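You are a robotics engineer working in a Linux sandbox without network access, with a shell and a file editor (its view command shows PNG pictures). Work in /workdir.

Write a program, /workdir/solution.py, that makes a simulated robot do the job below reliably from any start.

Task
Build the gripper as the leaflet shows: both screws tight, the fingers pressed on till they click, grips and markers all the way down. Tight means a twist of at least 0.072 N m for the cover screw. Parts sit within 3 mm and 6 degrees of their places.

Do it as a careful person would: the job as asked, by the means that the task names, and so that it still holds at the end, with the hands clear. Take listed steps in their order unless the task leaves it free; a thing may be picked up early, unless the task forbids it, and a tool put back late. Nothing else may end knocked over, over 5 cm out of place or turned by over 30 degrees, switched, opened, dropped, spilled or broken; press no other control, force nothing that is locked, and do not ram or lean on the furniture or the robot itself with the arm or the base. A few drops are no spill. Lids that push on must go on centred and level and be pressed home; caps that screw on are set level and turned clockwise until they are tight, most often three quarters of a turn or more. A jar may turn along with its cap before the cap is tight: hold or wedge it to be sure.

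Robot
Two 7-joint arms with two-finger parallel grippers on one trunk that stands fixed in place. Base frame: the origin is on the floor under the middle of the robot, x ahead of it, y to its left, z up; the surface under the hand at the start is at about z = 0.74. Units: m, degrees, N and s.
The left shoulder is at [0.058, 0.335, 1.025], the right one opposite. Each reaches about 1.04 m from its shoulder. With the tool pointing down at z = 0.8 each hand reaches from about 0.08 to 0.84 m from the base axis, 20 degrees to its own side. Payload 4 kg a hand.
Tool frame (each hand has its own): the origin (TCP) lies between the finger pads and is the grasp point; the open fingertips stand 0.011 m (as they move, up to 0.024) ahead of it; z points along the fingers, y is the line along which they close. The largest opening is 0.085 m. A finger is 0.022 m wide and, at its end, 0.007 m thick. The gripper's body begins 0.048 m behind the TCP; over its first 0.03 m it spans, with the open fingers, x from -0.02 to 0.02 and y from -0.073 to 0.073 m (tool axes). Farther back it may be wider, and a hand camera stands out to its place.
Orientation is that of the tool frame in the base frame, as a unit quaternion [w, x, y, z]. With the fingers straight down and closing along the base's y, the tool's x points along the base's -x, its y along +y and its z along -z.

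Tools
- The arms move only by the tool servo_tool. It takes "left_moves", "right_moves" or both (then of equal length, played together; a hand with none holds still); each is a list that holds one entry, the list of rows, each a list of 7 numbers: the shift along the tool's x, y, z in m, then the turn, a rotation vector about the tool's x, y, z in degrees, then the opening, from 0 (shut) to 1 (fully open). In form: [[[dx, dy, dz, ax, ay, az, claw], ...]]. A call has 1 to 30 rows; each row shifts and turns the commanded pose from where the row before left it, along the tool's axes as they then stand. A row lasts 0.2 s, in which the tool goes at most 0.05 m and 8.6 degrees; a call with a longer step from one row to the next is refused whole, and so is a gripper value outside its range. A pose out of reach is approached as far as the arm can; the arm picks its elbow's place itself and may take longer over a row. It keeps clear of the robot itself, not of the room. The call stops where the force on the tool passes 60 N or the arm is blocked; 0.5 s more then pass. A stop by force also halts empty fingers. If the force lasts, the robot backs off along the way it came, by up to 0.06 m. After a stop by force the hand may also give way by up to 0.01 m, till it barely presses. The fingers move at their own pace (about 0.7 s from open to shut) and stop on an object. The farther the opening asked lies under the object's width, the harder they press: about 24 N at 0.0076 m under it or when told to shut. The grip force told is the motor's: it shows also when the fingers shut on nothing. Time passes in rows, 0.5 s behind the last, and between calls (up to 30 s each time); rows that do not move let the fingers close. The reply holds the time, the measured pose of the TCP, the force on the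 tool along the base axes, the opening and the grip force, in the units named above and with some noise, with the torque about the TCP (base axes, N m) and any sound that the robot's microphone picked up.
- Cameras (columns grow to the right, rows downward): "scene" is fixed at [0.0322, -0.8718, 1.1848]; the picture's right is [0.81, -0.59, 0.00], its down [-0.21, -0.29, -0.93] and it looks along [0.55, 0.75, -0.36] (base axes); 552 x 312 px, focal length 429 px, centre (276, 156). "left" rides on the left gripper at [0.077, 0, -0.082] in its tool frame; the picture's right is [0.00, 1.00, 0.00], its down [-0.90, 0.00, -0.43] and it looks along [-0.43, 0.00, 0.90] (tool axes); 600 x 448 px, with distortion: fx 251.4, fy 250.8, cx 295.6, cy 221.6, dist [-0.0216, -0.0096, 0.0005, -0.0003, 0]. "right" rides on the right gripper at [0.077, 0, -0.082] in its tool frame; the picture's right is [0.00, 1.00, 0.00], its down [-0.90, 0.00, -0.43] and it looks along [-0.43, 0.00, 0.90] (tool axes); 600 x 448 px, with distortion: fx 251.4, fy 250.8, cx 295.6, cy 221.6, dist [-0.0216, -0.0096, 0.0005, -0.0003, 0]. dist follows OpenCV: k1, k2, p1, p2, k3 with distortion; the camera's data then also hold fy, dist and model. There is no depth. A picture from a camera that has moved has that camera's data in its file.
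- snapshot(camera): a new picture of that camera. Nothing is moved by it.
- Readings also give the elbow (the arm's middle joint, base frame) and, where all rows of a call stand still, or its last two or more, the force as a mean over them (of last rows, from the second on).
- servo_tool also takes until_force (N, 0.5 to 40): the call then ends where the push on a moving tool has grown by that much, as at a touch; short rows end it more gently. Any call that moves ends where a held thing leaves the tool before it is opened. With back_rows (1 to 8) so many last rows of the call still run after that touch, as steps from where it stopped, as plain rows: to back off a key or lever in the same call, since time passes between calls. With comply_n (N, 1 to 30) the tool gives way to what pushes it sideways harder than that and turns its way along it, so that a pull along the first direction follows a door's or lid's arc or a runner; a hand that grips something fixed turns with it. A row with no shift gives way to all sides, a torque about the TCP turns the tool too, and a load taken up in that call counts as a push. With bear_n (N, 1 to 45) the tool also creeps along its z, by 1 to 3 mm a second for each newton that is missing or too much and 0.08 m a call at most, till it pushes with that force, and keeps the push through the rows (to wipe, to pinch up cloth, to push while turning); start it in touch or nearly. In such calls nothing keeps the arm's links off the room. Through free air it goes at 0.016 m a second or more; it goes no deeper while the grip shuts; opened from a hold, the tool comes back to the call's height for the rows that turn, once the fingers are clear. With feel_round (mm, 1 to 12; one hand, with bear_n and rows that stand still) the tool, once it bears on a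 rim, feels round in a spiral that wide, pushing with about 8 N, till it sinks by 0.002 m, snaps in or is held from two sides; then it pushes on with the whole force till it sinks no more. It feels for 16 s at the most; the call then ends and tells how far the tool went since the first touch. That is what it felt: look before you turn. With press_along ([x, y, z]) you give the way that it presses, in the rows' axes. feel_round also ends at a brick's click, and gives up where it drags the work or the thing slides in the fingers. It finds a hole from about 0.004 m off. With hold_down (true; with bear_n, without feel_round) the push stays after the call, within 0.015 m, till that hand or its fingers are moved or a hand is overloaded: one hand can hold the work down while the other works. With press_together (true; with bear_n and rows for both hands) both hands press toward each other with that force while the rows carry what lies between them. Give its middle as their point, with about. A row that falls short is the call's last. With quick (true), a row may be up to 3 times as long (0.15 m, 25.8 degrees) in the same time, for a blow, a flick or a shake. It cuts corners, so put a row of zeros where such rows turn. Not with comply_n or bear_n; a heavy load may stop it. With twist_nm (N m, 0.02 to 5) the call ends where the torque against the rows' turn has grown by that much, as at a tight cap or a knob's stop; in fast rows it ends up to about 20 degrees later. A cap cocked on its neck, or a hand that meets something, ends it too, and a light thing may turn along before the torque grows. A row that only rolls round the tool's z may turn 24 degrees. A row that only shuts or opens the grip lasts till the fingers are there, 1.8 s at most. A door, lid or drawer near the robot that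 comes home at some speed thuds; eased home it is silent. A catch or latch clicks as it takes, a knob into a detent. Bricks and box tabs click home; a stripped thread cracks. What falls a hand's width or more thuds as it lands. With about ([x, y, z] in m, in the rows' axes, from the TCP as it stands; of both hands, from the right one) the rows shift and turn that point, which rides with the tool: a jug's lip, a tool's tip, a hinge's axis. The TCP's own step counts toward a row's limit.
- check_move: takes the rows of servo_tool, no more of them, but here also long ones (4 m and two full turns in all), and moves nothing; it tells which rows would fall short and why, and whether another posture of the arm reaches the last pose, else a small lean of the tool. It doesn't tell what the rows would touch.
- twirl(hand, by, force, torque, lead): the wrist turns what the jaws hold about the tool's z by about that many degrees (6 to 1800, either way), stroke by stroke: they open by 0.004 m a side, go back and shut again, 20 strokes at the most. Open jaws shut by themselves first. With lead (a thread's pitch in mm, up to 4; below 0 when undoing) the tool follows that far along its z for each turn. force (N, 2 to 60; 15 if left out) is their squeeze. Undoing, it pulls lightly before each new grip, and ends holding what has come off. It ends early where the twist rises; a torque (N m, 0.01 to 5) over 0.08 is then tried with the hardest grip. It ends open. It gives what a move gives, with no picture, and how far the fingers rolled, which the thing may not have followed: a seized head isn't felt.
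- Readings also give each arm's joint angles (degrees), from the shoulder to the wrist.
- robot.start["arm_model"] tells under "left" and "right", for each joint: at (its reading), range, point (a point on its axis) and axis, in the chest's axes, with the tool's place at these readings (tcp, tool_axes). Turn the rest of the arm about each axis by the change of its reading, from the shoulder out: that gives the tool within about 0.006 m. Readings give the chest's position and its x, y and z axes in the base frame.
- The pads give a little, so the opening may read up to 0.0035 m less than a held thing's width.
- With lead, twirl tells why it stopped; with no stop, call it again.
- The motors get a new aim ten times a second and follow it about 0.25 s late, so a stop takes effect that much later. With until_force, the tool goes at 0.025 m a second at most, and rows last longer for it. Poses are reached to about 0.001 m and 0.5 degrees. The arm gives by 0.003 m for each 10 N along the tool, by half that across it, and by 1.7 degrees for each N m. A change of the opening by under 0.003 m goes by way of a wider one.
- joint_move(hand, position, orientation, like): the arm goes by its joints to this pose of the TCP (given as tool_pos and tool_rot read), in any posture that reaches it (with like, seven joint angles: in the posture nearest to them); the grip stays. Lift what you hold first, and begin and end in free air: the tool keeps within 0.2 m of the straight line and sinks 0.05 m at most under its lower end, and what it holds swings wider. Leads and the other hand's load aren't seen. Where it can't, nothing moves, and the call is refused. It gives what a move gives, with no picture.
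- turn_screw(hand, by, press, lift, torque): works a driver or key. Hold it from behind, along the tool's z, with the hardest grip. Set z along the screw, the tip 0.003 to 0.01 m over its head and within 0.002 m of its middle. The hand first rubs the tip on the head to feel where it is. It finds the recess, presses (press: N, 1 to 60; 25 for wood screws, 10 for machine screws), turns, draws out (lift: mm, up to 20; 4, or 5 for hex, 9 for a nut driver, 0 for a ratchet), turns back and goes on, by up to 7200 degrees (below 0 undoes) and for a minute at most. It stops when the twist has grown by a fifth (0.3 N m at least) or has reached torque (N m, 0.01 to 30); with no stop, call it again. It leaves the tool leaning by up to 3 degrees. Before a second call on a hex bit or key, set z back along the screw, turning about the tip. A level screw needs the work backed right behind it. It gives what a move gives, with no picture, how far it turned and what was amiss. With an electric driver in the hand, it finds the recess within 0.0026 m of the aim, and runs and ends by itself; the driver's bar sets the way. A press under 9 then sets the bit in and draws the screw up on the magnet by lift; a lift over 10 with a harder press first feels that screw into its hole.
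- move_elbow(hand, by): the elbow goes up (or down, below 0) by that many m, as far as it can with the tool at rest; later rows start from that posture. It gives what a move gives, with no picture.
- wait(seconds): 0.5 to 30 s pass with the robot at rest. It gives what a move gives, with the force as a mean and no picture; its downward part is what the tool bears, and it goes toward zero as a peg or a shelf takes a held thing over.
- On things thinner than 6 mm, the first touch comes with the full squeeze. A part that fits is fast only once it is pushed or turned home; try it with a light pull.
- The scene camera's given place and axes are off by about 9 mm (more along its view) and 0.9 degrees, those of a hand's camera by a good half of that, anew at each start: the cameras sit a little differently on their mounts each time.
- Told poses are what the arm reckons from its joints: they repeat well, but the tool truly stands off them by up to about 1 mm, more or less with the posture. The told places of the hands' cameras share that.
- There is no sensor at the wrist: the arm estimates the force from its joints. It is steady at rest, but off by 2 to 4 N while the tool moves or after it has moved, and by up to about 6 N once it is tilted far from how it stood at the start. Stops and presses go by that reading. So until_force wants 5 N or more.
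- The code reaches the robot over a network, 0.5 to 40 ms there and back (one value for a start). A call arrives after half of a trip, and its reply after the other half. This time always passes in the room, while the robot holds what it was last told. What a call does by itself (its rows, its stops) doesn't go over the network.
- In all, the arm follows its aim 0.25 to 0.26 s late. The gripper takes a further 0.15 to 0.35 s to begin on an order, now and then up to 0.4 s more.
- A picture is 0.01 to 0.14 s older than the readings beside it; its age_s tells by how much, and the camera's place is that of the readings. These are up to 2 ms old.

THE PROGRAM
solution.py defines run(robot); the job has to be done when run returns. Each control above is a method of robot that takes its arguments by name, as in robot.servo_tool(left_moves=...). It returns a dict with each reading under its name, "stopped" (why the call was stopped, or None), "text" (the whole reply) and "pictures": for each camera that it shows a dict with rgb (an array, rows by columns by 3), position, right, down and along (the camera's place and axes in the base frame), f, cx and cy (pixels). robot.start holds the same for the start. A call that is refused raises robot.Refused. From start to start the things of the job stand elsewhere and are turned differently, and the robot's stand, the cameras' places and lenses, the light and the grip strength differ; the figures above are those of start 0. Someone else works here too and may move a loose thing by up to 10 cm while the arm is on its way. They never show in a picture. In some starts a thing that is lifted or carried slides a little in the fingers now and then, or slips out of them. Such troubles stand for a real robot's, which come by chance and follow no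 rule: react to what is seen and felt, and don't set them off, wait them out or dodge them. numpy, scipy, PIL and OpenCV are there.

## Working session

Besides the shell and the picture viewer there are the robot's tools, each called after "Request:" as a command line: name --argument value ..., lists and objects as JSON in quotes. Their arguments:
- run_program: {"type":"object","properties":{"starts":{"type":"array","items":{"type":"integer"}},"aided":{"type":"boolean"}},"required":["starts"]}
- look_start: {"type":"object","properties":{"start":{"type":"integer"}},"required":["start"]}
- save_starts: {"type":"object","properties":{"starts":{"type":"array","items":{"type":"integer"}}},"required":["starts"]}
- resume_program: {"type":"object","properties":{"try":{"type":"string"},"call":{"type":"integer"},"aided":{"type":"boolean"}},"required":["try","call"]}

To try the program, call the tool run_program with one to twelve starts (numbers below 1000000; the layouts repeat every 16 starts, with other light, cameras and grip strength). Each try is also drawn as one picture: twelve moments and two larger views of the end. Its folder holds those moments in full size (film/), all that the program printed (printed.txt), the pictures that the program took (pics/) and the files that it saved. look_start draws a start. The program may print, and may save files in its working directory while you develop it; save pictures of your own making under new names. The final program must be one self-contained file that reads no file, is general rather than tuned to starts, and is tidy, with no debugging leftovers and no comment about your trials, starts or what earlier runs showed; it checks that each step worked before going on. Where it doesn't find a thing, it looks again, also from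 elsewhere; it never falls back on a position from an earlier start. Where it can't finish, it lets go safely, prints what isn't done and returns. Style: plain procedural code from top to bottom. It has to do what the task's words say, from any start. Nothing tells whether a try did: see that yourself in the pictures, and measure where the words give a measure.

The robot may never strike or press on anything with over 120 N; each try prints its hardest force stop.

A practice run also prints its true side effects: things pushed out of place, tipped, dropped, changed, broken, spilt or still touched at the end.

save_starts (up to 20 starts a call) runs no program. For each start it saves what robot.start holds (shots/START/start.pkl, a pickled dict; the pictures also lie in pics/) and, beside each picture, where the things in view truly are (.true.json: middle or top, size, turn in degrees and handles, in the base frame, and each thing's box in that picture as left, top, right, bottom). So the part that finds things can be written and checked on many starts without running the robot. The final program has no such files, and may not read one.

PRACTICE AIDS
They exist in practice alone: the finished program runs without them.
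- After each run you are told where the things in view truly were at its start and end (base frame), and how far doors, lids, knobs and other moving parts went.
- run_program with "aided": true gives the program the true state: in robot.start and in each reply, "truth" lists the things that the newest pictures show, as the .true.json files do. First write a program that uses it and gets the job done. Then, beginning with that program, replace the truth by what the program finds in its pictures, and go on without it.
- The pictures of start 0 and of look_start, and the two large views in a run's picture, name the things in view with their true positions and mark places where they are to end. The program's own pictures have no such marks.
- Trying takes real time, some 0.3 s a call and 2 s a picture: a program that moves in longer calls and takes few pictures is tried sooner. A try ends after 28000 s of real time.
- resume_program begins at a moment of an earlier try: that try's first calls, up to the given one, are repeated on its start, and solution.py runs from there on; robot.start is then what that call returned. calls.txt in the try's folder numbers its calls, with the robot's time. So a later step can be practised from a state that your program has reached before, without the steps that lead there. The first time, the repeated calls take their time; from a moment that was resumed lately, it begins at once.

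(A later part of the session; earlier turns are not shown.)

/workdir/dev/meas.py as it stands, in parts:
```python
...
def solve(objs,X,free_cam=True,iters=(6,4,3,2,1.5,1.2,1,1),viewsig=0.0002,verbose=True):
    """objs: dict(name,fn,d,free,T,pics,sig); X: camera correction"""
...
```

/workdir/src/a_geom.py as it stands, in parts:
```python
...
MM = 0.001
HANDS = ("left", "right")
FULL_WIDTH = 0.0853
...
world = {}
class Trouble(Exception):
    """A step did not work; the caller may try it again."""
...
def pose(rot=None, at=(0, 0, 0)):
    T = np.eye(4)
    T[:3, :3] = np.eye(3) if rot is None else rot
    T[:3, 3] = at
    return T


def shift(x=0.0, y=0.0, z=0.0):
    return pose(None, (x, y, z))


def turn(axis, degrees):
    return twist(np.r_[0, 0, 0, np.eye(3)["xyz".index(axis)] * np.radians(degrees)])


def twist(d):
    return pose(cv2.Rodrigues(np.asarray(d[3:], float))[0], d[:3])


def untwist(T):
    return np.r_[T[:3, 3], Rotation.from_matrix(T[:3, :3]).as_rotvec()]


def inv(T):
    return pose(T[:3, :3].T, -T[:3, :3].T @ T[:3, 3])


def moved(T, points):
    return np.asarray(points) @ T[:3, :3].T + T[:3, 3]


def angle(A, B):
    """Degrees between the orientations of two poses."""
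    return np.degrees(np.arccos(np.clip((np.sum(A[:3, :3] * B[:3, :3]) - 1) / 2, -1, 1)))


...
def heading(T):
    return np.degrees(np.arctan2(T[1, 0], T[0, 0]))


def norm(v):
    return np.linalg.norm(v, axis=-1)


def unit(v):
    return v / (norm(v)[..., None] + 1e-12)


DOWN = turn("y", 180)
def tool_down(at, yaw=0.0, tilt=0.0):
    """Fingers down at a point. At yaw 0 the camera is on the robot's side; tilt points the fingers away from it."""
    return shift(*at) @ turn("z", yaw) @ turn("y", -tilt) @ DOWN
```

View /workdir/v/a.png

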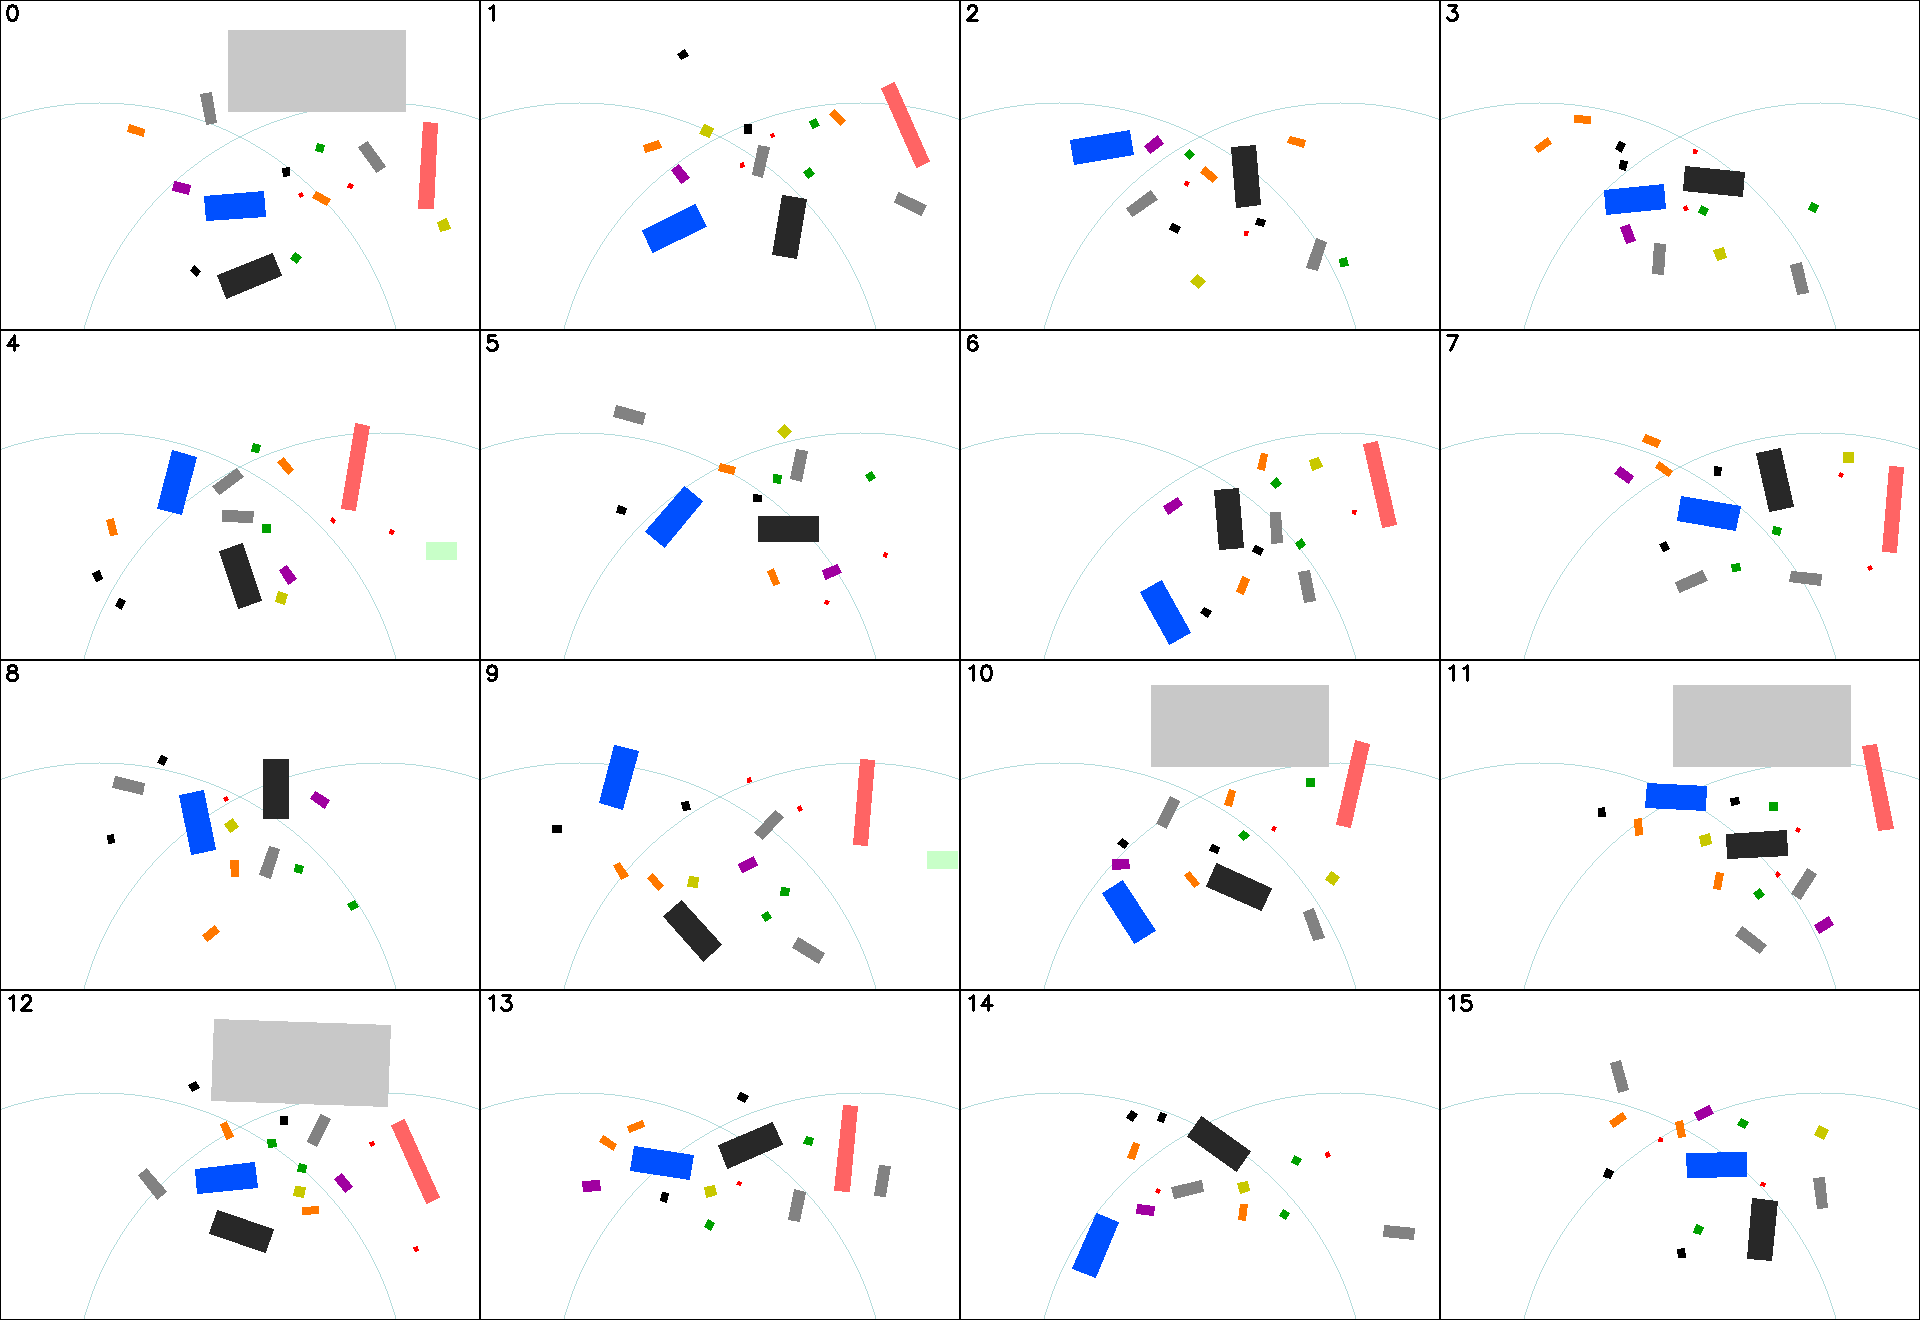

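```bash
cd /workdir; python -c "
import pickle,numpy as np
np.set_printoptions(precision=3,suppress=True,linewidth=150)
st=pickle.load(open('shots/0/start.pkl','rb'))
print(st.keys())
for h in ('left','right'):
    m=st['arm_model'][h]
    for k in m: print(h,k,np.array(m[k]).tolist())
for s in range(16):
    st=pickle.load(open(f'shots/{s}/start.pkl','rb'))
    print(s,st['left_tool_pos'],st['left_joint angles'],st['right_tool_pos'],st['right_joint angles'],st['chest position'],st['left_tool_rot'],st['right_tool_rot'])
"; cat runs/006_start0/printed.txt | head -40; cat runs/006_start0/calls.txt | head -40
```

```text
dict_keys(['stopped', 'text', 't', 'left_tool_pos', 'left_tool_rot', 'left_contact_force', 'left_ft_torque', 'left_gripper_width', 'left_grasp_force', 'left_joint angles', 'left_elbow', 'right_tool_pos', 'right_tool_rot', 'right_contact_force', 'right_ft_torque', 'right_gripper_width', 'right_grasp_force', 'right_joint angles', 'right_elbow', 'chest position', 'chest axes', 'pictures', 'arm_model'])
left at [-20.68, 22.73, -42.45, 91.52, 15.96, 71.98, 155.46]
left range [[-175.0, 175.0], [-126.0, 126.0], [-175.0, 175.0], [2.0, 145.0], [-175.0, 175.0], [-117.0, 117.0], [-175.0, 175.0]]
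left point [[0.06, 0.33, -0.1284], [0.0581, 0.335, 0.0], [0.1319, 0.3697, 0.194], [0.2059, 0.3926, 0.3897], [0.3842, 0.3046, 0.3269], [0.4758, 0.2626, 0.2941], [0.4757, 0.2626, 0.1267]]
left axis [[0.0, 0.0, -1.0], [-0.3532, 0.9356, 0.0], [0.3615, 0.1365, 0.9223], [0.3218, 0.9102, -0.2608], [0.8652, -0.3946, -0.3094], [0.4151, 0.9098, 0.0007], [0.0002, 0.0007, -1.0]]
left slides [False, False, False, False, False, False, False]
left tcp [0.4758, 0.2627, -0.0154]
left tool_axes [[-1.0, -0.0002, -0.0002], [-0.0002, 1.0, 0.0007], [0.0002, 0.0007, -1.0]]
right at [-3.87, 31.29, -41.49, 75.54, 20.43, 80.61, 143.29]
right range [[-175.0, 175.0], [-126.0, 126.0], [-175.0, 175.0], [2.0, 145.0], [-175.0, 175.0], [-117.0, 117.0], [-175.0, 175.0]]
right point [[0.06, -0.33, -0.1284], [0.0596, -0.3354, 0.0], [0.1682, -0.3491, 0.1798], [0.274, -0.3515, 0.3618], [0.4356, -0.2236, 0.3299], [0.5193, -0.161, 0.3126], [0.5192, -0.1609, 0.1452]]
right axis [[0.0, 0.0, 1.0], [0.0675, 0.9977, 0.0], [-0.5182, 0.0351, -0.8545], [-0.5143, 0.7855, 0.3441], [-0.7911, -0.5895, 0.1633], [-0.5976, 0.8018, -0.0002], [-0.0001, 0.0002, 1.0]]
right slides [False, False, False, False, False, False, False]
right tcp [0.5192, -0.1609, 0.0031]
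right tool_axes [[-1.0, 0.0002, 0.0], [0.0002, 1.0, -0.0002], [0.0001, -0.0002, -1.0]]
0 [0.4759, 0.2627, 1.0095] [-20.7, 22.7, -42.5, 91.5, 16.0, 72.0, 155.5] [0.5193, -0.1607, 1.028] [-3.9, 31.3, -41.5, 75.5, 20.4, 80.6, 143.3] [0.0001, 0.0, 1.0246] [0.0, 0.0, 1.0, 0.0] [0.0, 0.0, 1.0, 0.0]
1 [0.4402, 0.1328, 1.0908] [7.1, 18.3, -29.0, 78.6, 8.8, 85.3, 144.5] [0.506, -0.3702, 1.0322] [28.9, 24.8, 52.0, 86.0, -19.7, 78.8, -155.7] [-0.0001, -0.0001, 1.0247] [0.0, 0.0, 1.0, 0.0] [0.001, 0.0, 1.0, 0.0]
2 [0.4934, 0.2275, 1.0196] [-8.2, 23.3, -31.5, 85.9, 12.4, 74.3, 155.4] [0.4154, -0.1972, 1.0999] [-29.5, 21.6, -71.8, 85.1, 20.5, 88.0, 138.1] [0.0, -0.0002, 1.0248] [0.0, 0.0, 1.0, 0.0] [0.0, 0.0, 1.0, 0.0]
3 [0.5076, 0.1929, 1.0354] [-7.4, 27.4, -39.1, 79.1, 17.2, 79.5, 148.3] [0.4313, -0.1602, 1.0733] [-7.4, 18.4, -44.3, 84.8, 13.0, 81.9, 142.7] [-0.0001, 0.0001, 1.0248] [0.0, 0.0, 1.0, 0.0] [0.001, 0.0, 1.0, 0.0]
4 [0.4171, 0.1933, 1.1033] [-29.3, 23.9, -75.3, 84.0, 23.1, 89.6, 135.1] [0.514, -0.1771, 1.0123] [-7.4, 31.0, -43.3, 79.9, 21.2, 77.4, 143.6] [0.0001, -0.0001, 1.0248] [0.0, -0.001, 1.0, 0.0] [0.0, 0.0, 1.0, 0.0]
5 [0.4825, 0.2508, 1.0413] [-5.1, 18.8, -21.7, 86.1, 7.1, 76.4, 162.7] [0.4183, -0.1914, 1.0875] [-16.0, 15.0, -48.3, 86.7, 11.2, 83.3, 147.3] [-0.0, -0.0002, 1.0249] [0.0, -0.001, 1.0, 0.0] [0.0, 0.0, 1.0, 0.0]
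6 [0.3744, 0.0434, 1.0233] [23.5, 19.4, -25.8, 89.4, 8.7, 73.1, 129.3] [0.4466, -0.3094, 1.0885] [-48.2, 31.2, -85.1, 85.6, 31.1, 91.2, 144.7] [-0.0001, 0.0, 1.0246] [0.001, -0.001, 1.0, -0.001] [0.001, -0.001, 1.0, 0.0]
7 [0.4496, 0.0946, 1.0601] [16.3, 21.9, -22.1, 78.4, 8.1, 81.4, 141.8] [0.5165, -0.3842, 1.0149] [31.0, 30.5, 61.7, 86.1, -27.1, 79.5, -147.7] [-0.0002, -0.0001, 1.0248] [-0.001, 0.0, 1.0, 0.0] [0.001, -0.001, 1.0, 0.0]
8 [0.5423, 0.3152, 1.0007] [32.9, 31.6, 52.0, 83.0, -25.0, 77.5, -159.8] [0.4417, -0.1287, 1.0817] [5.7, 19.2, -31.8, 79.6, 10.2, 83.8, 142.8] [0.0001, 0.0, 1.0249] [0.0, -0.001, 1.0, 0.0] [0.001, 0.001, 1.0, 0.0]
9 [0.5059, 0.282, 1.0643] [-23.3, 25.4, -46.5, 78.6, 18.3, 83.6, 157.6] [0.5012, -0.2114, 1.0343] [-21.1, 33.1, -62.0, 81.2, 29.1, 82.6, 139.4] [0.0001, -0.0, 1.0247] [0.0, -0.001, 1.0, 0.0] [0.001, 0.001, 1.0, 0.001]
10 [0.4442, 0.1181, 1.0691] [12.5, 19.5, -23.5, 80.2, 7.7, 81.9, 144.1] [0.4965, -0.2217, 1.0308] [-23.2, 32.4, -62.3, 83.1, 28.6, 81.5, 140.5] [0.0, -0.0, 1.0249] [0.0, -0.001, 1.0, 0.0] [0.001, 0.0, 1.0, 0.001]
11 [0.5226, 0.151, 1.0159] [-1.7, 32.2, -39.6, 75.8, 20.3, 79.0, 142.7] [0.4932, -0.2285, 1.0319] [-25.5, 32.8, -65.0, 83.8, 29.7, 82.0, 139.8] [-0.0001, -0.0002, 1.025] [0.0, 0.0, 1.0, 0.0] [0.001, 0.002, 1.0, 0.001]
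12 [0.4947, 0.2247, 1.061] [-25.1, 33.1, -68.0, 79.1, 30.5, 87.6, 139.5] [0.5159, -0.1696, 1.0434] [-6.5, 30.9, -44.8, 74.3, 21.2, 83.3, 143.3] [0.0001, 0.0, 1.0247] [0.0, 0.001, 1.0, 0.0] [-0.002, 0.001, 1.0, 0.001]
13 [0.4433, 0.1231, 1.0749] [12.2, 18.9, -23.1, 79.9, 7.3, 82.7, 144.8] [0.4164, -0.1946, 1.0854] [-28.7, 22.3, -71.2, 87.1, 21.1, 85.6, 137.3] [-0.0001, -0.0, 1.0248] [0.0, -0.001, 1.0, 0.0] [0.0, -0.001, 1.0, 0.0]
14 [0.4843, 0.2458, 1.0721] [-3.7, 18.3, -21.0, 81.0, 6.5, 81.9, 162.8] [0.4169, -0.1929, 1.0828] [-15.9, 14.8, -47.7, 87.7, 11.0, 82.4, 147.6] [0.0002, 0.0002, 1.0248] [0.0, -0.001, 1.0, 0.0] [-0.001, 0.0, 1.0, 0.0]
15 [0.4985, 0.216, 1.0572] [-7.3, 23.4, -33.4, 79.0, 12.8, 81.4, 154.1] [0.4955, -0.2241, 1.0268] [-24.6, 33.6, -65.0, 83.9, 30.6, 81.7, 138.9] [-0.0, -0.0, 1.025] [0.0, 0.0, 1.0, 0.0] [0.001, 0.0, 1.0, 0.0]
go 4.6 [ 0.3 -1.2  0.5] [0. 0. 0.] [17.5, 44.9, -36.8, 75.8, 27.1, 68.0, 123.7] [3.7, -0.1, -1.6] []
go 8.3 [-0.2 -0.   0.2] [-0.08 -0.08 -0.  ] [28.7, 40.7, -14.9, 76.4, 10.8, 64.3, 45.2] [3.3, -0.4, 0.0] []
go 11.3 [ 0.1 -0.2  0.1] [ 0.  0. -0.] [40.8, 39.6, 7.3, 76.9, -5.2, 63.8, -32.9] [0.4, 1.4, -2.5] []
go 14.3 [-0.2 -0.3 -0.9] [ 0.08 -0.08 -0.  ] [53.5, 41.6, 30.7, 78.0, -21.8, 66.1, -110.4] [3.8, -1.3, -2.4] []
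go 17.0 [ 0.2 -0.2 -0.9] [ 0.4  -0.08  0.08] [8.8, 41.0, 29.8, 78.9, -21.4, 65.7, -66.1] [-1.2, -1.0, -3.5] []
go 21.3 [ 0.5 -0.5 -0.6] [0. 0. 0.] [-11.7, 39.4, -7.3, 77.8, 5.2, 63.1, 63.7] [1.8, 0.6, -1.2] []
go 24.6 [ 1.4 -0.4 -0.5] [-0.2  -0.11 -0.25] [46.0, 40.1, -9.9, 76.7, 7.3, 63.9, 2.8] [-0.3, -2.5, 0.9] []
go 28.1 [ 1.3 -0.1 -0.1] [ 0.11 -0.11  0.11] [31.3, 45.4, -38.8, 76.2, 28.7, 68.1, 107.8] [0.1, -2.1, -1.2] []
go 29.4 [ 0.5 -0.4  0. ] [0.23 0.11 0.  ] [16.2, 45.8, -39.5, 75.7, 29.1, 68.5, 122.5] [-0.5, 0.3, -1.2] []
still 30.3 [ 0.5 -0.4  0.1] [ 0.    0.   -0.11] [16.4, 45.8, -39.3, 75.7, 29.2, 68.6, 122.2] [2.1, -0.1, -0.6] []
still 31.2 [ 0.5 -0.4  0. ] [ 0.    0.   -0.11] [16.4, 45.8, -39.3, 75.7, 29.2, 68.6, 122.2] [1.8, 0.1, -0.5] []
still 32.1 [ 0.5 -0.4  0. ] [ 0.    0.   -0.11] [16.4, 45.8, -39.3, 75.7, 29.2, 68.6, 122.2] [0.9, -0.4, -1.1] []
(0, 0, -0.02) 33.0 [ 0.9 -0.6 -0.9] [ 0.    0.   -0.11] [16.6, 47.1, -38.7, 77.2, 30.1, 66.0, 121.5] [0.4, 0.2, -0.9] []
(0, 0, -0.005) 33.7 [ 1.  -0.4 -0.3] [ 0.    0.   -0.11] [16.6, 47.4, -38.5, 77.5, 30.3, 65.4, 121.3] [1.3, 0.5, -2.5] []
(0, 0, -0.005) 34.4 [ 1.3 -0.1 -0.2] [ 0.    0.   -0.11] [16.7, 47.8, -38.3, 77.8, 30.5, 64.8, 121.1] [-0.1, -1.9, -2.2] []
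(0.0003, 0, 0) 35.1 [ 0.9 -0.1  0. ] [ 0.    0.   -0.11] [16.7, 47.8, -38.3, 77.8, 30.5, 64.8, 121.1] [-0.5, -2.2, -2.0] []
(0.0003, 0, 0) 35.8 [ 0.7 -0.1  0.1] [ 0.    0.   -0.11] [16.7, 47.8, -38.3, 77.8, 30.5, 64.8, 121.1] [-0.5, -1.9, -2.3] []
(-0.0003, 0, 0) 36.5 [ 0.9 -0.1  0. ] [ 0.    0.   -0.11] [16.7, 47.8, -38.3, 77.8, 30.5, 64.8, 121.1] [-0.3, -1.3, -2.8] []
(0, 0.0003, 0) 37.2 [ 1.  -0.4  0. ] [ 0.    0.   -0.11] [16.7, 47.8, -38.3, 77.8, 30.5, 64.8, 121.1] [0.0, -1.1, -3.4] []
(0, -0.0003, 0) 37.9 [ 1.  -0.1  0. ] [ 0.    0.   -0.11] [16.7, 47.8, -38.3, 77.8, 30.5, 64.8, 121.1] [0.1, -0.7, -3.7] []
(0, -0.0003, 0) 38.6 [1.  0.2 0. ] [ 0.    0.   -0.11] [16.7, 47.8, -38.3, 77.8, 30.5, 64.8, 121.1] [0.5, -0.2, -3.4] []
(0, 0, 0.01) 39.4 [ 1.  -0.7 -0.1] [ 0.    0.   -0.11] [16.5, 47.1, -38.7, 77.2, 30.1, 66.0, 121.6] [-0.7, -0.4, -2.3] []
(0, 0, -0.01) 40.1 [ 1.  -0.3 -0.3] [ 0.    0.   -0.11] [16.7, 47.8, -38.3, 77.9, 30.5, 64.8, 121.2] [-1.0, -0.6, 2.3] []
elbow 41.8 [ 1.2 -0.4 -0.1] [ 0.    0.   -0.11] [30.3, 42.4, -11.3, 78.5, 8.8, 59.9, 136.8] [3.3, 0.2, -1.9] ['right hand out of reach, approached as far as the arm can: row 1']
go 43.9 [ 0.1 -0.7  0.3] [0.23 0.11 0.  ] [-6.7, 39.9, -17.0, 78.4, 11.8, 63.5, 168.2] [1.1, -0.5, -0.8] []
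{'stopped': None, 'text': 'every row is in reach', 'every row is in reach': '', 'truth': [{'name': 'gripper housing', 'centre': [0.379, -0.022, 0.764], 'size': [0.142, 0.058, 0.053], 'yaw': 112.0, 'tilt': 0, 'foot_top_z': [0.738, 0.791]}, {'name': 'servo', 'centre': [0.588, 0.139, 0.762], 'size': [0.04, 0.022, 0.044], 'yaw': -103.0, 'tilt': 0, 'foot_top_z': [0.74, 0.784]}, {'name': 'pinion', 'centre': [0.499, -0.485, 0.745], 'size': [0.024, 0.024, 0.01], 'yaw': -69.0, 'tilt': 0, 'foot_top_z': [0.74, 0.75]}, {'name': 'jaw rack', 'centre': [0.777, 0.074, 0.757], 'size': [0.072, 0.026, 0.034], 'yaw': -170.0, 'tilt': 0, 'foot_top_z': [0.74, 0.774]}, {'name': 'jaw rack', 'centre': [0.662, -0.314, 0.757], 'size': [0.072, 0.026, 0.034], 'yaw': 35.0, 'tilt': 0, 'foot_top_z': [0.74, 0.774]}, {'name': 'slotted cover', 'centre': [0.545, 0.012, 0.744], 'size': [0.142, 0.058, 0.008], 'yaw': -86.0, 'tilt': 0, 'foot_top_z': [0.74, 0.748]}, {'name': 'finger grip', 'centre': [0.391, 0.106, 0.75], 'size': [0.016, 0.02, 0.024], 'yaw': -43.0, 'tilt': 0, 'foot_top_z': [0.738, 0.762]}, {'name': 'finger marker', 'centre': [0.421, -0.133, 0.747], 'size': [0.018, 0.018, 0.018], 'yaw': -39.0, 'tilt': 0, 'foot_top_z': [0.738, 0.756]}, {'name': 'finger grip', 'centre': [0.626, -0.11, 0.752], 'size': [0.016, 0.02, 0.024], 'yaw': 95.0, 'tilt': 0, 'foot_top_z': [0.74, 0.764]}, {'name': 'finger marker', 'centre': [0.683, -0.191, 0.749], 'size': [0.018, 0.018, 0.018], 'yaw': -16.0, 'tilt': 0, 'foot_top_z': [0.74, 0.758]}, {'name': 'cover screw', 'centre': [0.592, -0.263, 0.75], 'size': [0.009, 0.009, 0.02], 'yaw': -119.0, 'tilt': 0, 'foot_top_z': [0.74, 0.76]}, {'name': 'cover screw', 'centre': [0.572, -0.146, 0.75], 'size': [0.009, 0.009, 0.02], 'yaw': 37.0, 'tilt': 0, 'foot_top_z': [0.74, 0.76]}, {'name':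 'gripper finger', 'centre': [0.725, 0.247, 0.765], 'size': [0.038, 0.017, 0.054], 'yaw': -105.0, 'tilt': 0, 'foot_top_z': [0.738, 0.792]}, {'name': 'gripper finger', 'centre': [0.563, -0.194, 0.767], 'size': [0.038, 0.017, 0.054], 'yaw': -118.0, 'tilt': 0, 'foot_top_z': [0.74, 0.794]}, {'name': 'cross screwdriver', 'centre': [0.641, -0.448, 0.755], 'size': [0.204, 0.034, 0.031], 'yaw': 177.0, 'tilt': 0, 'foot_top_z': [0.74, 0.771], 'handles': [[0.698, -0.451, 0.755]]}, {'name': 'leaflet', 'centre': [0.867, -0.183, 0.873], 'size': [0.42, 0.193, 0.265], 'yaw': -90.0, 'tilt': 0, 'foot_top_z': [0.74, 1.005]}], 'pictures': {}} 0.23807525634765625
{'stopped': None, 'text': 'every row is in reach', 'every row is in reach': '', 'truth': [{'name': 'gripper housing', 'centre': [0.379, -0.022, 0.764], 'size': [0.142, 0.058, 0.053], 'yaw': 112.0, 'tilt': 0, 'foot_top_z': [0.738, 0.791]}, {'name': 'servo', 'centre': [0.588, 0.139, 0.762], 'size': [0.04, 0.022, 0.044], 'yaw': -103.0, 'tilt': 0, 'foot_top_z': [0.74, 0.784]}, {'name': 'pinion', 'centre': [0.499, -0.485, 0.745], 'size': [0.024, 0.024, 0.01], 'yaw': -69.0, 'tilt': 0, 'foot_top_z': [0.74, 0.75]}, {'name': 'jaw rack', 'centre': [0.777, 0.074, 0.757], 'size': [0.072, 0.026, 0.034], 'yaw': -170.0, 'tilt': 0, 'foot_top_z': [0.74, 0.774]}, {'name': 'jaw rack', 'centre': [0.662, -0.314, 0.757], 'size': [0.072, 0.026, 0.034], 'yaw': 35.0, 'tilt': 0, 'foot_top_z': [0.74, 0.774]}, {'name': 'slotted cover', 'centre': [0.545, 0.012, 0.744], 'size': [0.142, 0.058, 0.008], 'yaw': -86.0, 'tilt': 0, 'foot_top_z': [0.74, 0.748]}, {'name': 'finger grip', 'centre': [0.391, 0.106, 0.75], 'size': [0.016, 0.02, 0.024], 'yaw': -43.0, 'tilt': 0, 'foot_top_z': [0.738, 0.762]}, {'name': 'finger marker', 'centre': [0.421, -0.133, 0.747], 'size': [0.018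, 0.018, 0.018], 'yaw': -39.0, 'tilt': 0, 'foot_top_z': [0.738, 0.756]}, {'name': 'finger grip', 'centre': [0.626, -0.11, 0.752], 'size': [0.016, 0.02, 0.024], 'yaw': 95.0, 'tilt': 0, 'foot_top_z': [0.74, 0.764]}, {'name': 'finger marker', 'centre': [0.683, -0.191, 0.749], 'size': [0.018, 0.018, 0.018], 'yaw': -16.0, 'tilt': 0, 'foot_top_z': [0.74, 0.758]}, {'name': 'cover screw', 'centre': [0.592, -0.263, 0.75], 'size': [0.009, 0.009, 0.02], 'yaw': -119.0, 'tilt': 0, 'foot_top_z': [0.74, 0.76]}, {'name': 'cover screw', 'centre': [0.572, -0.146, 0.75], 'size': [0.009, 0.009, 0.02], 'yaw': 37.0, 'tilt': 0, 'foot_top_z': [0.74, 0.76]}, {'name': 'gripper finger', 'centre': [0.725, 0.247, 0.765], 'size': [0.038, 0.017, 0.054], 'yaw': -105.0, 'tilt': 0, 'foot_top_z': [0.738, 0.792]}, {'name': 'gripper finger', 'centre': [0.563, -0.194, 0.767], 'size': [0.038, 0.017, 0.054], 'yaw': -118.0, 'tilt': 0, 'foot_top_z': [0.74, 0.794]}, {'name': 'cross screwdriver', 'centre': [0.641, -0.448, 0.755], 'size': [0.204, 0.034, 0.031], 'yaw': 177.0, 'tilt': 0, 'foot_top_z': [0.74, 0.771], 'handles': [[0.698, -0.451, 0.755]]}, {'name': 'leaflet', 'centre': [0.867, -0.183, 0.873], 'size': [0.42, 0.193, 0.265], 'yaw': -90.0, 'tilt': 0, 'foot_top_z': [0.74, 1.005]}], 'pictures': {}} 0.39144396781921387
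joint 55.9 [-0.1 -0.2 -0.7] [0.02 0.11 0.08] [37.0, 36.9, 0.7, 72.1, -0.5, 71.0, -56.2] [1.8, -1.0, -2.8] []
t: 55.9
left_tool_pos: [0.3496, 0.5001, 1.0502]
left_tool_rot: [0.0, 0.0, 1.0, 0.0]
left_contact_force: [-0.5, -0.8, 0.6]
left_ft_torque: [0.25, -0.5, 0.22]
left_gripper_width: 0.0853
left_grasp_force: 0.0
left_joint angles: [-92.6, 29.9, -93.3, 99.6, 30.1, 83.4, 174.9]
left_elbow: [0.039, 0.5332, 1.3929]
right_tool_pos: [0.4999, -0.0002, 0.9493]
right_tool_rot: [0.0, 0.985, -0.173, -0.001]
right_contact_force: [1.8, -1.0, -2.8]
1 2.2 s servo_tool
2 4.6 s servo_tool
3 8.3 s servo_tool
4 11.3 s servo_tool
5 14.3 s servo_tool
6 17.0 s servo_tool
7 21.3 s servo_tool
8 24.6 s servo_tool
9 28.1 s servo_tool
10 29.4 s servo_tool
11 30.3 s servo_tool
12 31.2 s servo_tool
13 32.1 s servo_tool
14 33.0 s servo_tool
15 33.7 s servo_tool
16 34.4 s servo_tool
17 35.1 s servo_tool
18 35.8 s servo_tool
19 36.5 s servo_tool
20 37.2 s servo_tool
21 37.9 s servo_tool
22 38.6 s servo_tool
23 39.4 s servo_tool
24 40.1 s servo_tool
25 41.8 s move_elbow
26 43.9 s servo_tool
27 43.9 s check_move
28 43.9 s check_move
29 55.9 s joint_move
30 56.6 s servo_tool
31 57.3 s servo_tool
32 58.6 s servo_tool
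33 59.8 s servo_tool
```

```bash
cd /workdir; cat > src/b_motion.py <<'E'

# ---------------------------------------------------------------- the arms

def setup(robot):
    start = robot.start
    chest = pose(np.array(start["chest axes"]).T, start["chest position"])
    world.update(robot=robot, reading=start, arm={}, aim={}, claw={}, told_mount={}, mount={}, held={},
                 things=[], built=[], housing=None, leaflet=None)
    for hand in HANDS:
        told = start["arm_model"][hand]
        tcp = chest @ pose(squared(told["tool_axes"]), told["tcp"])
        world["arm"][hand] = dict(at=np.array(told["at"]), range=np.array(told["range"]), tcp=tcp,
                                  point=moved(chest, told["point"]), axis=unit(told["axis"] @ chest[:3, :3].T))
        world["told_mount"][hand] = world["mount"][hand] = inv(tcp) @ told_camera(start["pictures"][hand])
        world["aim"][hand], world["claw"][hand], world["held"][hand] = tool(hand), 1.0, None


def act(control, **args):
    world["reading"] = getattr(world["robot"], control)(**args)
    return world["reading"]


def tool(hand):
    w, x, y, z = world["reading"][hand + "_tool_rot"]
    return pose(Rotation.from_quat([x, y, z, w]).as_matrix(), world["reading"][hand + "_tool_pos"])


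def joints(hand):
    return np.array(world["reading"][hand + "_joint angles"], float)


def width(hand):
    return world["reading"][hand + "_gripper_width"]


def shoulder(hand):
    return world["arm"][hand]["point"][1]


def other(hand):
    return HANDS[1 - HANDS.index(hand)]


def forward(hand, q):
    """The tool's pose at these joint angles, and the joints' axes and points."""
    arm, T, axes, points = world["arm"][hand], np.eye(4), [], []
    for point, axis, change in zip(arm["point"], arm["axis"], np.radians(q - arm["at"])):
        axes.append(T[:3, :3] @ axis)
        points.append(T[:3, :3] @ point + T[:3, 3])
        rot = cv2.Rodrigues(axis * change)[0]
        T = T @ pose(rot, point - rot @ point)
    return T @ arm["tcp"], np.array(axes), np.array(points)


def follow(hand, q, path):
    """Predicts the joint angles at the end of a path, and rates how awkward it is (inf: out of reach)."""
    low, high = world["arm"][hand]["range"].T
    awkward = 0.0
    for goal in path + path[-1:]:
        T, axes, points = forward(hand, q)
        jacobian = np.r_[np.cross(axes, T[:3, 3] - points).T, axes.T]
        error = np.r_[goal[:3, 3] - T[:3, 3], cv2.Rodrigues(goal[:3, :3] @ T[:3, :3].T)[0].ravel()]
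        for _ in range(2):
            step = np.degrees(jacobian.T @ np.linalg.solve(jacobian @ jacobian.T + 1e-4 * np.eye(6), error))
            free = (q + step > low) & (q + step < high)
            if free.all():
                break
            jacobian = jacobian * free
        q = np.clip(q + step, low, high)
        if norm(error[:3]) > 0.08 or q[3] < 14 or abs(q[2]) > 100:
            return q, np.inf
        margin = min((q - low).min(), (high - q).min())
        awkward = max(awkward, max(0, 12 - margin) / 6 + max(0, 35 - q[3]) / 8 + max(0, abs(q[2]) - 55) / 20)
    return q, awkward if norm(error[:3]) < 0.003 and norm(error[3:]) < 0.02 else np.inf


def between(A, B, step=0.04, degrees=8.0):
    d = untwist(inv(A) @ B)
    n = int(max(1, np.ceil(norm(d[:3]) / step), np.ceil(np.degrees(norm(d[3:])) / degrees)))
    return [A @ twist(d * k / n) for k in range(1, n + 1)]


def swing(A, B, extra):
    """A straight way from A to B that turns about the vertical, by extra degrees more than it has to."""
    rot = B[:3, :3] @ A[:3, :3].T
    spin = np.degrees(np.arctan2(rot[1, 0] - rot[0, 1], rot[0, 0] + rot[1, 1]))
    rest = untwist(inv(A) @ turn("z", -spin) @ B) * [0, 0, 0, 1, 1, 1]
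    spin += extra
    n = int(max(1, np.ceil(norm(B[:3, 3] - A[:3, 3]) / 0.045), np.ceil((abs(spin) + np.degrees(norm(rest))) / 8.4)))
    return [pose((turn("z", spin * k / n) @ A @ twist(rest * k / n))[:3, :3], A[:3, 3] + (B[:3, 3] - A[:3, 3]) * k / n)
            for k in range(1, n + 1)]


def play(hand, path, opening=None, still=0, **options):
    """Sends a hand along a list of poses. Returns why it stopped short, or None."""
    if opening is not None:
        world["claw"][hand] = float(np.clip(opening / FULL_WIDTH, 0, 1))
    poses = [world["aim"][hand]] + path
    rows = [untwist(inv(A) @ B) * [1, 1, 1, *[180 / np.pi] * 3] for A, B in zip(poses, path)] + [np.zeros(6)] * still
    rows = [[*map(float, row), world["claw"][hand]] for row in rows]
    for k in range(0, len(rows), 30):
        reply = act("servo_tool", **{hand + "_moves": [rows[k:k + 30]]}, **options)
        why = reply["stopped"] or ("out of reach" if "out of reach" in reply["text"] else None)
        if why or "bear_n" in options:
            world["aim"][hand] = tool(hand)
            return why
    world["aim"][hand] = poses[-1]
    return None


def trust_reading(hand, share, turning=True):
    """Moves the remembered aim by a share of the way to where the tool is read to be."""
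    off = untwist(inv(world["aim"][hand]) @ tool(hand))
    if norm(off[:3]) > 2 * MM or np.degrees(norm(off[3:])) > 1:
        share, turning = 1.0, True
    world["aim"][hand] = world["aim"][hand] @ twist(off * share * np.repeat([1, turning], 3))


def move(hand, goal, opening=None, step=0.04, **options):
    return play(hand, between(world["aim"][hand], goal, step), opening, **options)


def settle(hand, goal, within=0.25 * MM):
    """Goes to a pose nearby and corrects what the joints' friction leaves of the way."""
    why = move(hand, goal, step=0.015, still=1)
    for _ in range(5):
        if why or norm(tool(hand)[:3, 3] - goal[:3, 3]) < within:
            break
        trust_reading(hand, 0.6, turning=False)
        why = move(hand, goal, still=1)
    return why


def raised(T, z):
    return shift(z=max(0.0, z - T[2, 3])) @ T


def route(hand, start, q, goal, z):
    """The handiest way up to a height, across, and down to a goal: its cost, poses and last joint angles."""
    A, B = raised(start, z), raised(goal, z)
    rise = between(start, A) if A[2, 3] > start[2, 3] + MM else []
    sink = between(B, goal) if B[2, 3] > goal[2, 3] + MM else []
    best = np.inf, None, q
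    for extra in (0, 360, -360):
        path = rise + swing(A, B, extra) + sink
        if len(path) / 40 < best[0] and len(path) < len(rise + sink) + 52:
            end, awkward = follow(hand, q, path)
            best = min(best, (awkward + len(path) / 40, path, end), key=lambda option: option[0])
    return best


def travel(hand, goal, z, opening=None):
    if abs(joints(hand)[2]) > 50 and abs(joints(hand)[6]) < 130:
        act("move_elbow", hand=hand, by=0.08)
        world["aim"][hand] = tool(hand)
    path = route(hand, world["aim"][hand], joints(hand), goal, z)[1]
    if path is None:
        raise Trouble("the arm cannot get there")
    why = play(hand, path, opening, still=1)
    if why:
        raise Trouble("the arm was stopped on its way: " + why)
    trust_reading(hand, 0.5)


def bearing(hand, at):
    """The direction from a shoulder to a point, in degrees."""
    return np.degrees(np.arctan2(at[1] - shoulder(hand)[1], at[0] - shoulder(hand)[0]))


def handiest(hand, goals, z):
    """Of several (cost, pose) options, the pose that is cheapest together with the way to it."""
    best = np.inf, None
    for cost, goal in sorted(goals, key=lambda option: option[0]):
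        if cost < best[0]:
            cost += route(hand, world["aim"][hand], joints(hand), goal, z)[0]
            best = min(best, (cost, goal), key=lambda option: option[0])
    if best[1] is None:
        raise Trouble("the arm cannot get there")
    return best[1]


def park(hand):
    at = shoulder(hand) * [0, 1.25, 0] + [0.34, 0, 1.03]
    if norm(tool(hand)[:3, 3] - at) > 0.02:
        travel(hand, handiest(hand, [(0, tool_down(at, yaw)) for yaw in range(0, 360, 45)], 1.0), 1.0)
E
python - <<'E'
import re
s=open('/workdir/src/a_geom.py').read()
s=s.replace('''def angle(A, B):''','''def squared(axes):
    """The rotation matrix nearest to three rounded axes."""
    return Rotation.from_matrix(np.array(axes).T).as_matrix()


def told_camera(picture):
    return pose(squared([picture["right"], picture["down"], picture["along"]]), picture["position"])


def angle(A, B):''')
open('/workdir/src/a_geom.py','w').write(s)
E
cat > build.py <<'E'
import sys,glob
src=''.join(open(f).read().rstrip('\n')+'\n\n' for f in sorted(glob.glob('/workdir/src/*.py'))).rstrip('\n')+'\n'
open('/workdir/dev/sol.py','w').write(src)
for f in sys.argv[1:]: src+='\n\n'+open(f'/workdir/dev/{f}.py').read()
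open('/workdir/solution.py','w').write(src)
print(len(src.split('\n')),'lines')
E
cat > dev/h_survey.py <<'E'
import pickle,time
def run(robot):
    setup(robot); out=[]; t0=time.time()
    print('wall',t0)
    for hand,ys in (('right',(-.38,-.12)),('left',(.36,.12))):
        park(other(hand))
        spots=[(x,z,tilt,ys[0]) for x,z,tilt in ((.42,.94,0),(.57,.94,0),(.70,.96,12))]+[(x,z,tilt,ys[1]) for x,z,tilt in ((.70,.96,12),(.57,.94,0),(.42,.94,0))]
        for x,z,tilt,y in spots:
            G=handiest(hand,[(abs(yaw)/30,tool_down((x,y,z),yaw,tilt)) for yaw in (0,-15,15,-30,30)],z)
            c,_,q=route(hand,world['aim'][hand],joints(hand),G,z)
            travel(hand,G,z)
            r=robot.snapshot(camera=hand); p=r['pictures'][hand]; p['hand']=hand; p['truth']=r.get('truth'); out.append(p)
            print(hand,x,y,round(heading(G@DOWN)),round(c,2),world['reading']['t'],joints(hand),(q-joints(hand)).round(0),((tool(hand)-G)[:3,3]*1e3).round(1),round(angle(tool(hand),G),2))
    pickle.dump(dict(pics=out,start=robot.start),open('survey.pkl','wb'))
    print('wall',time.time(),time.time()-t0)
E
python build.py h_survey
```

```text
290 lines
```

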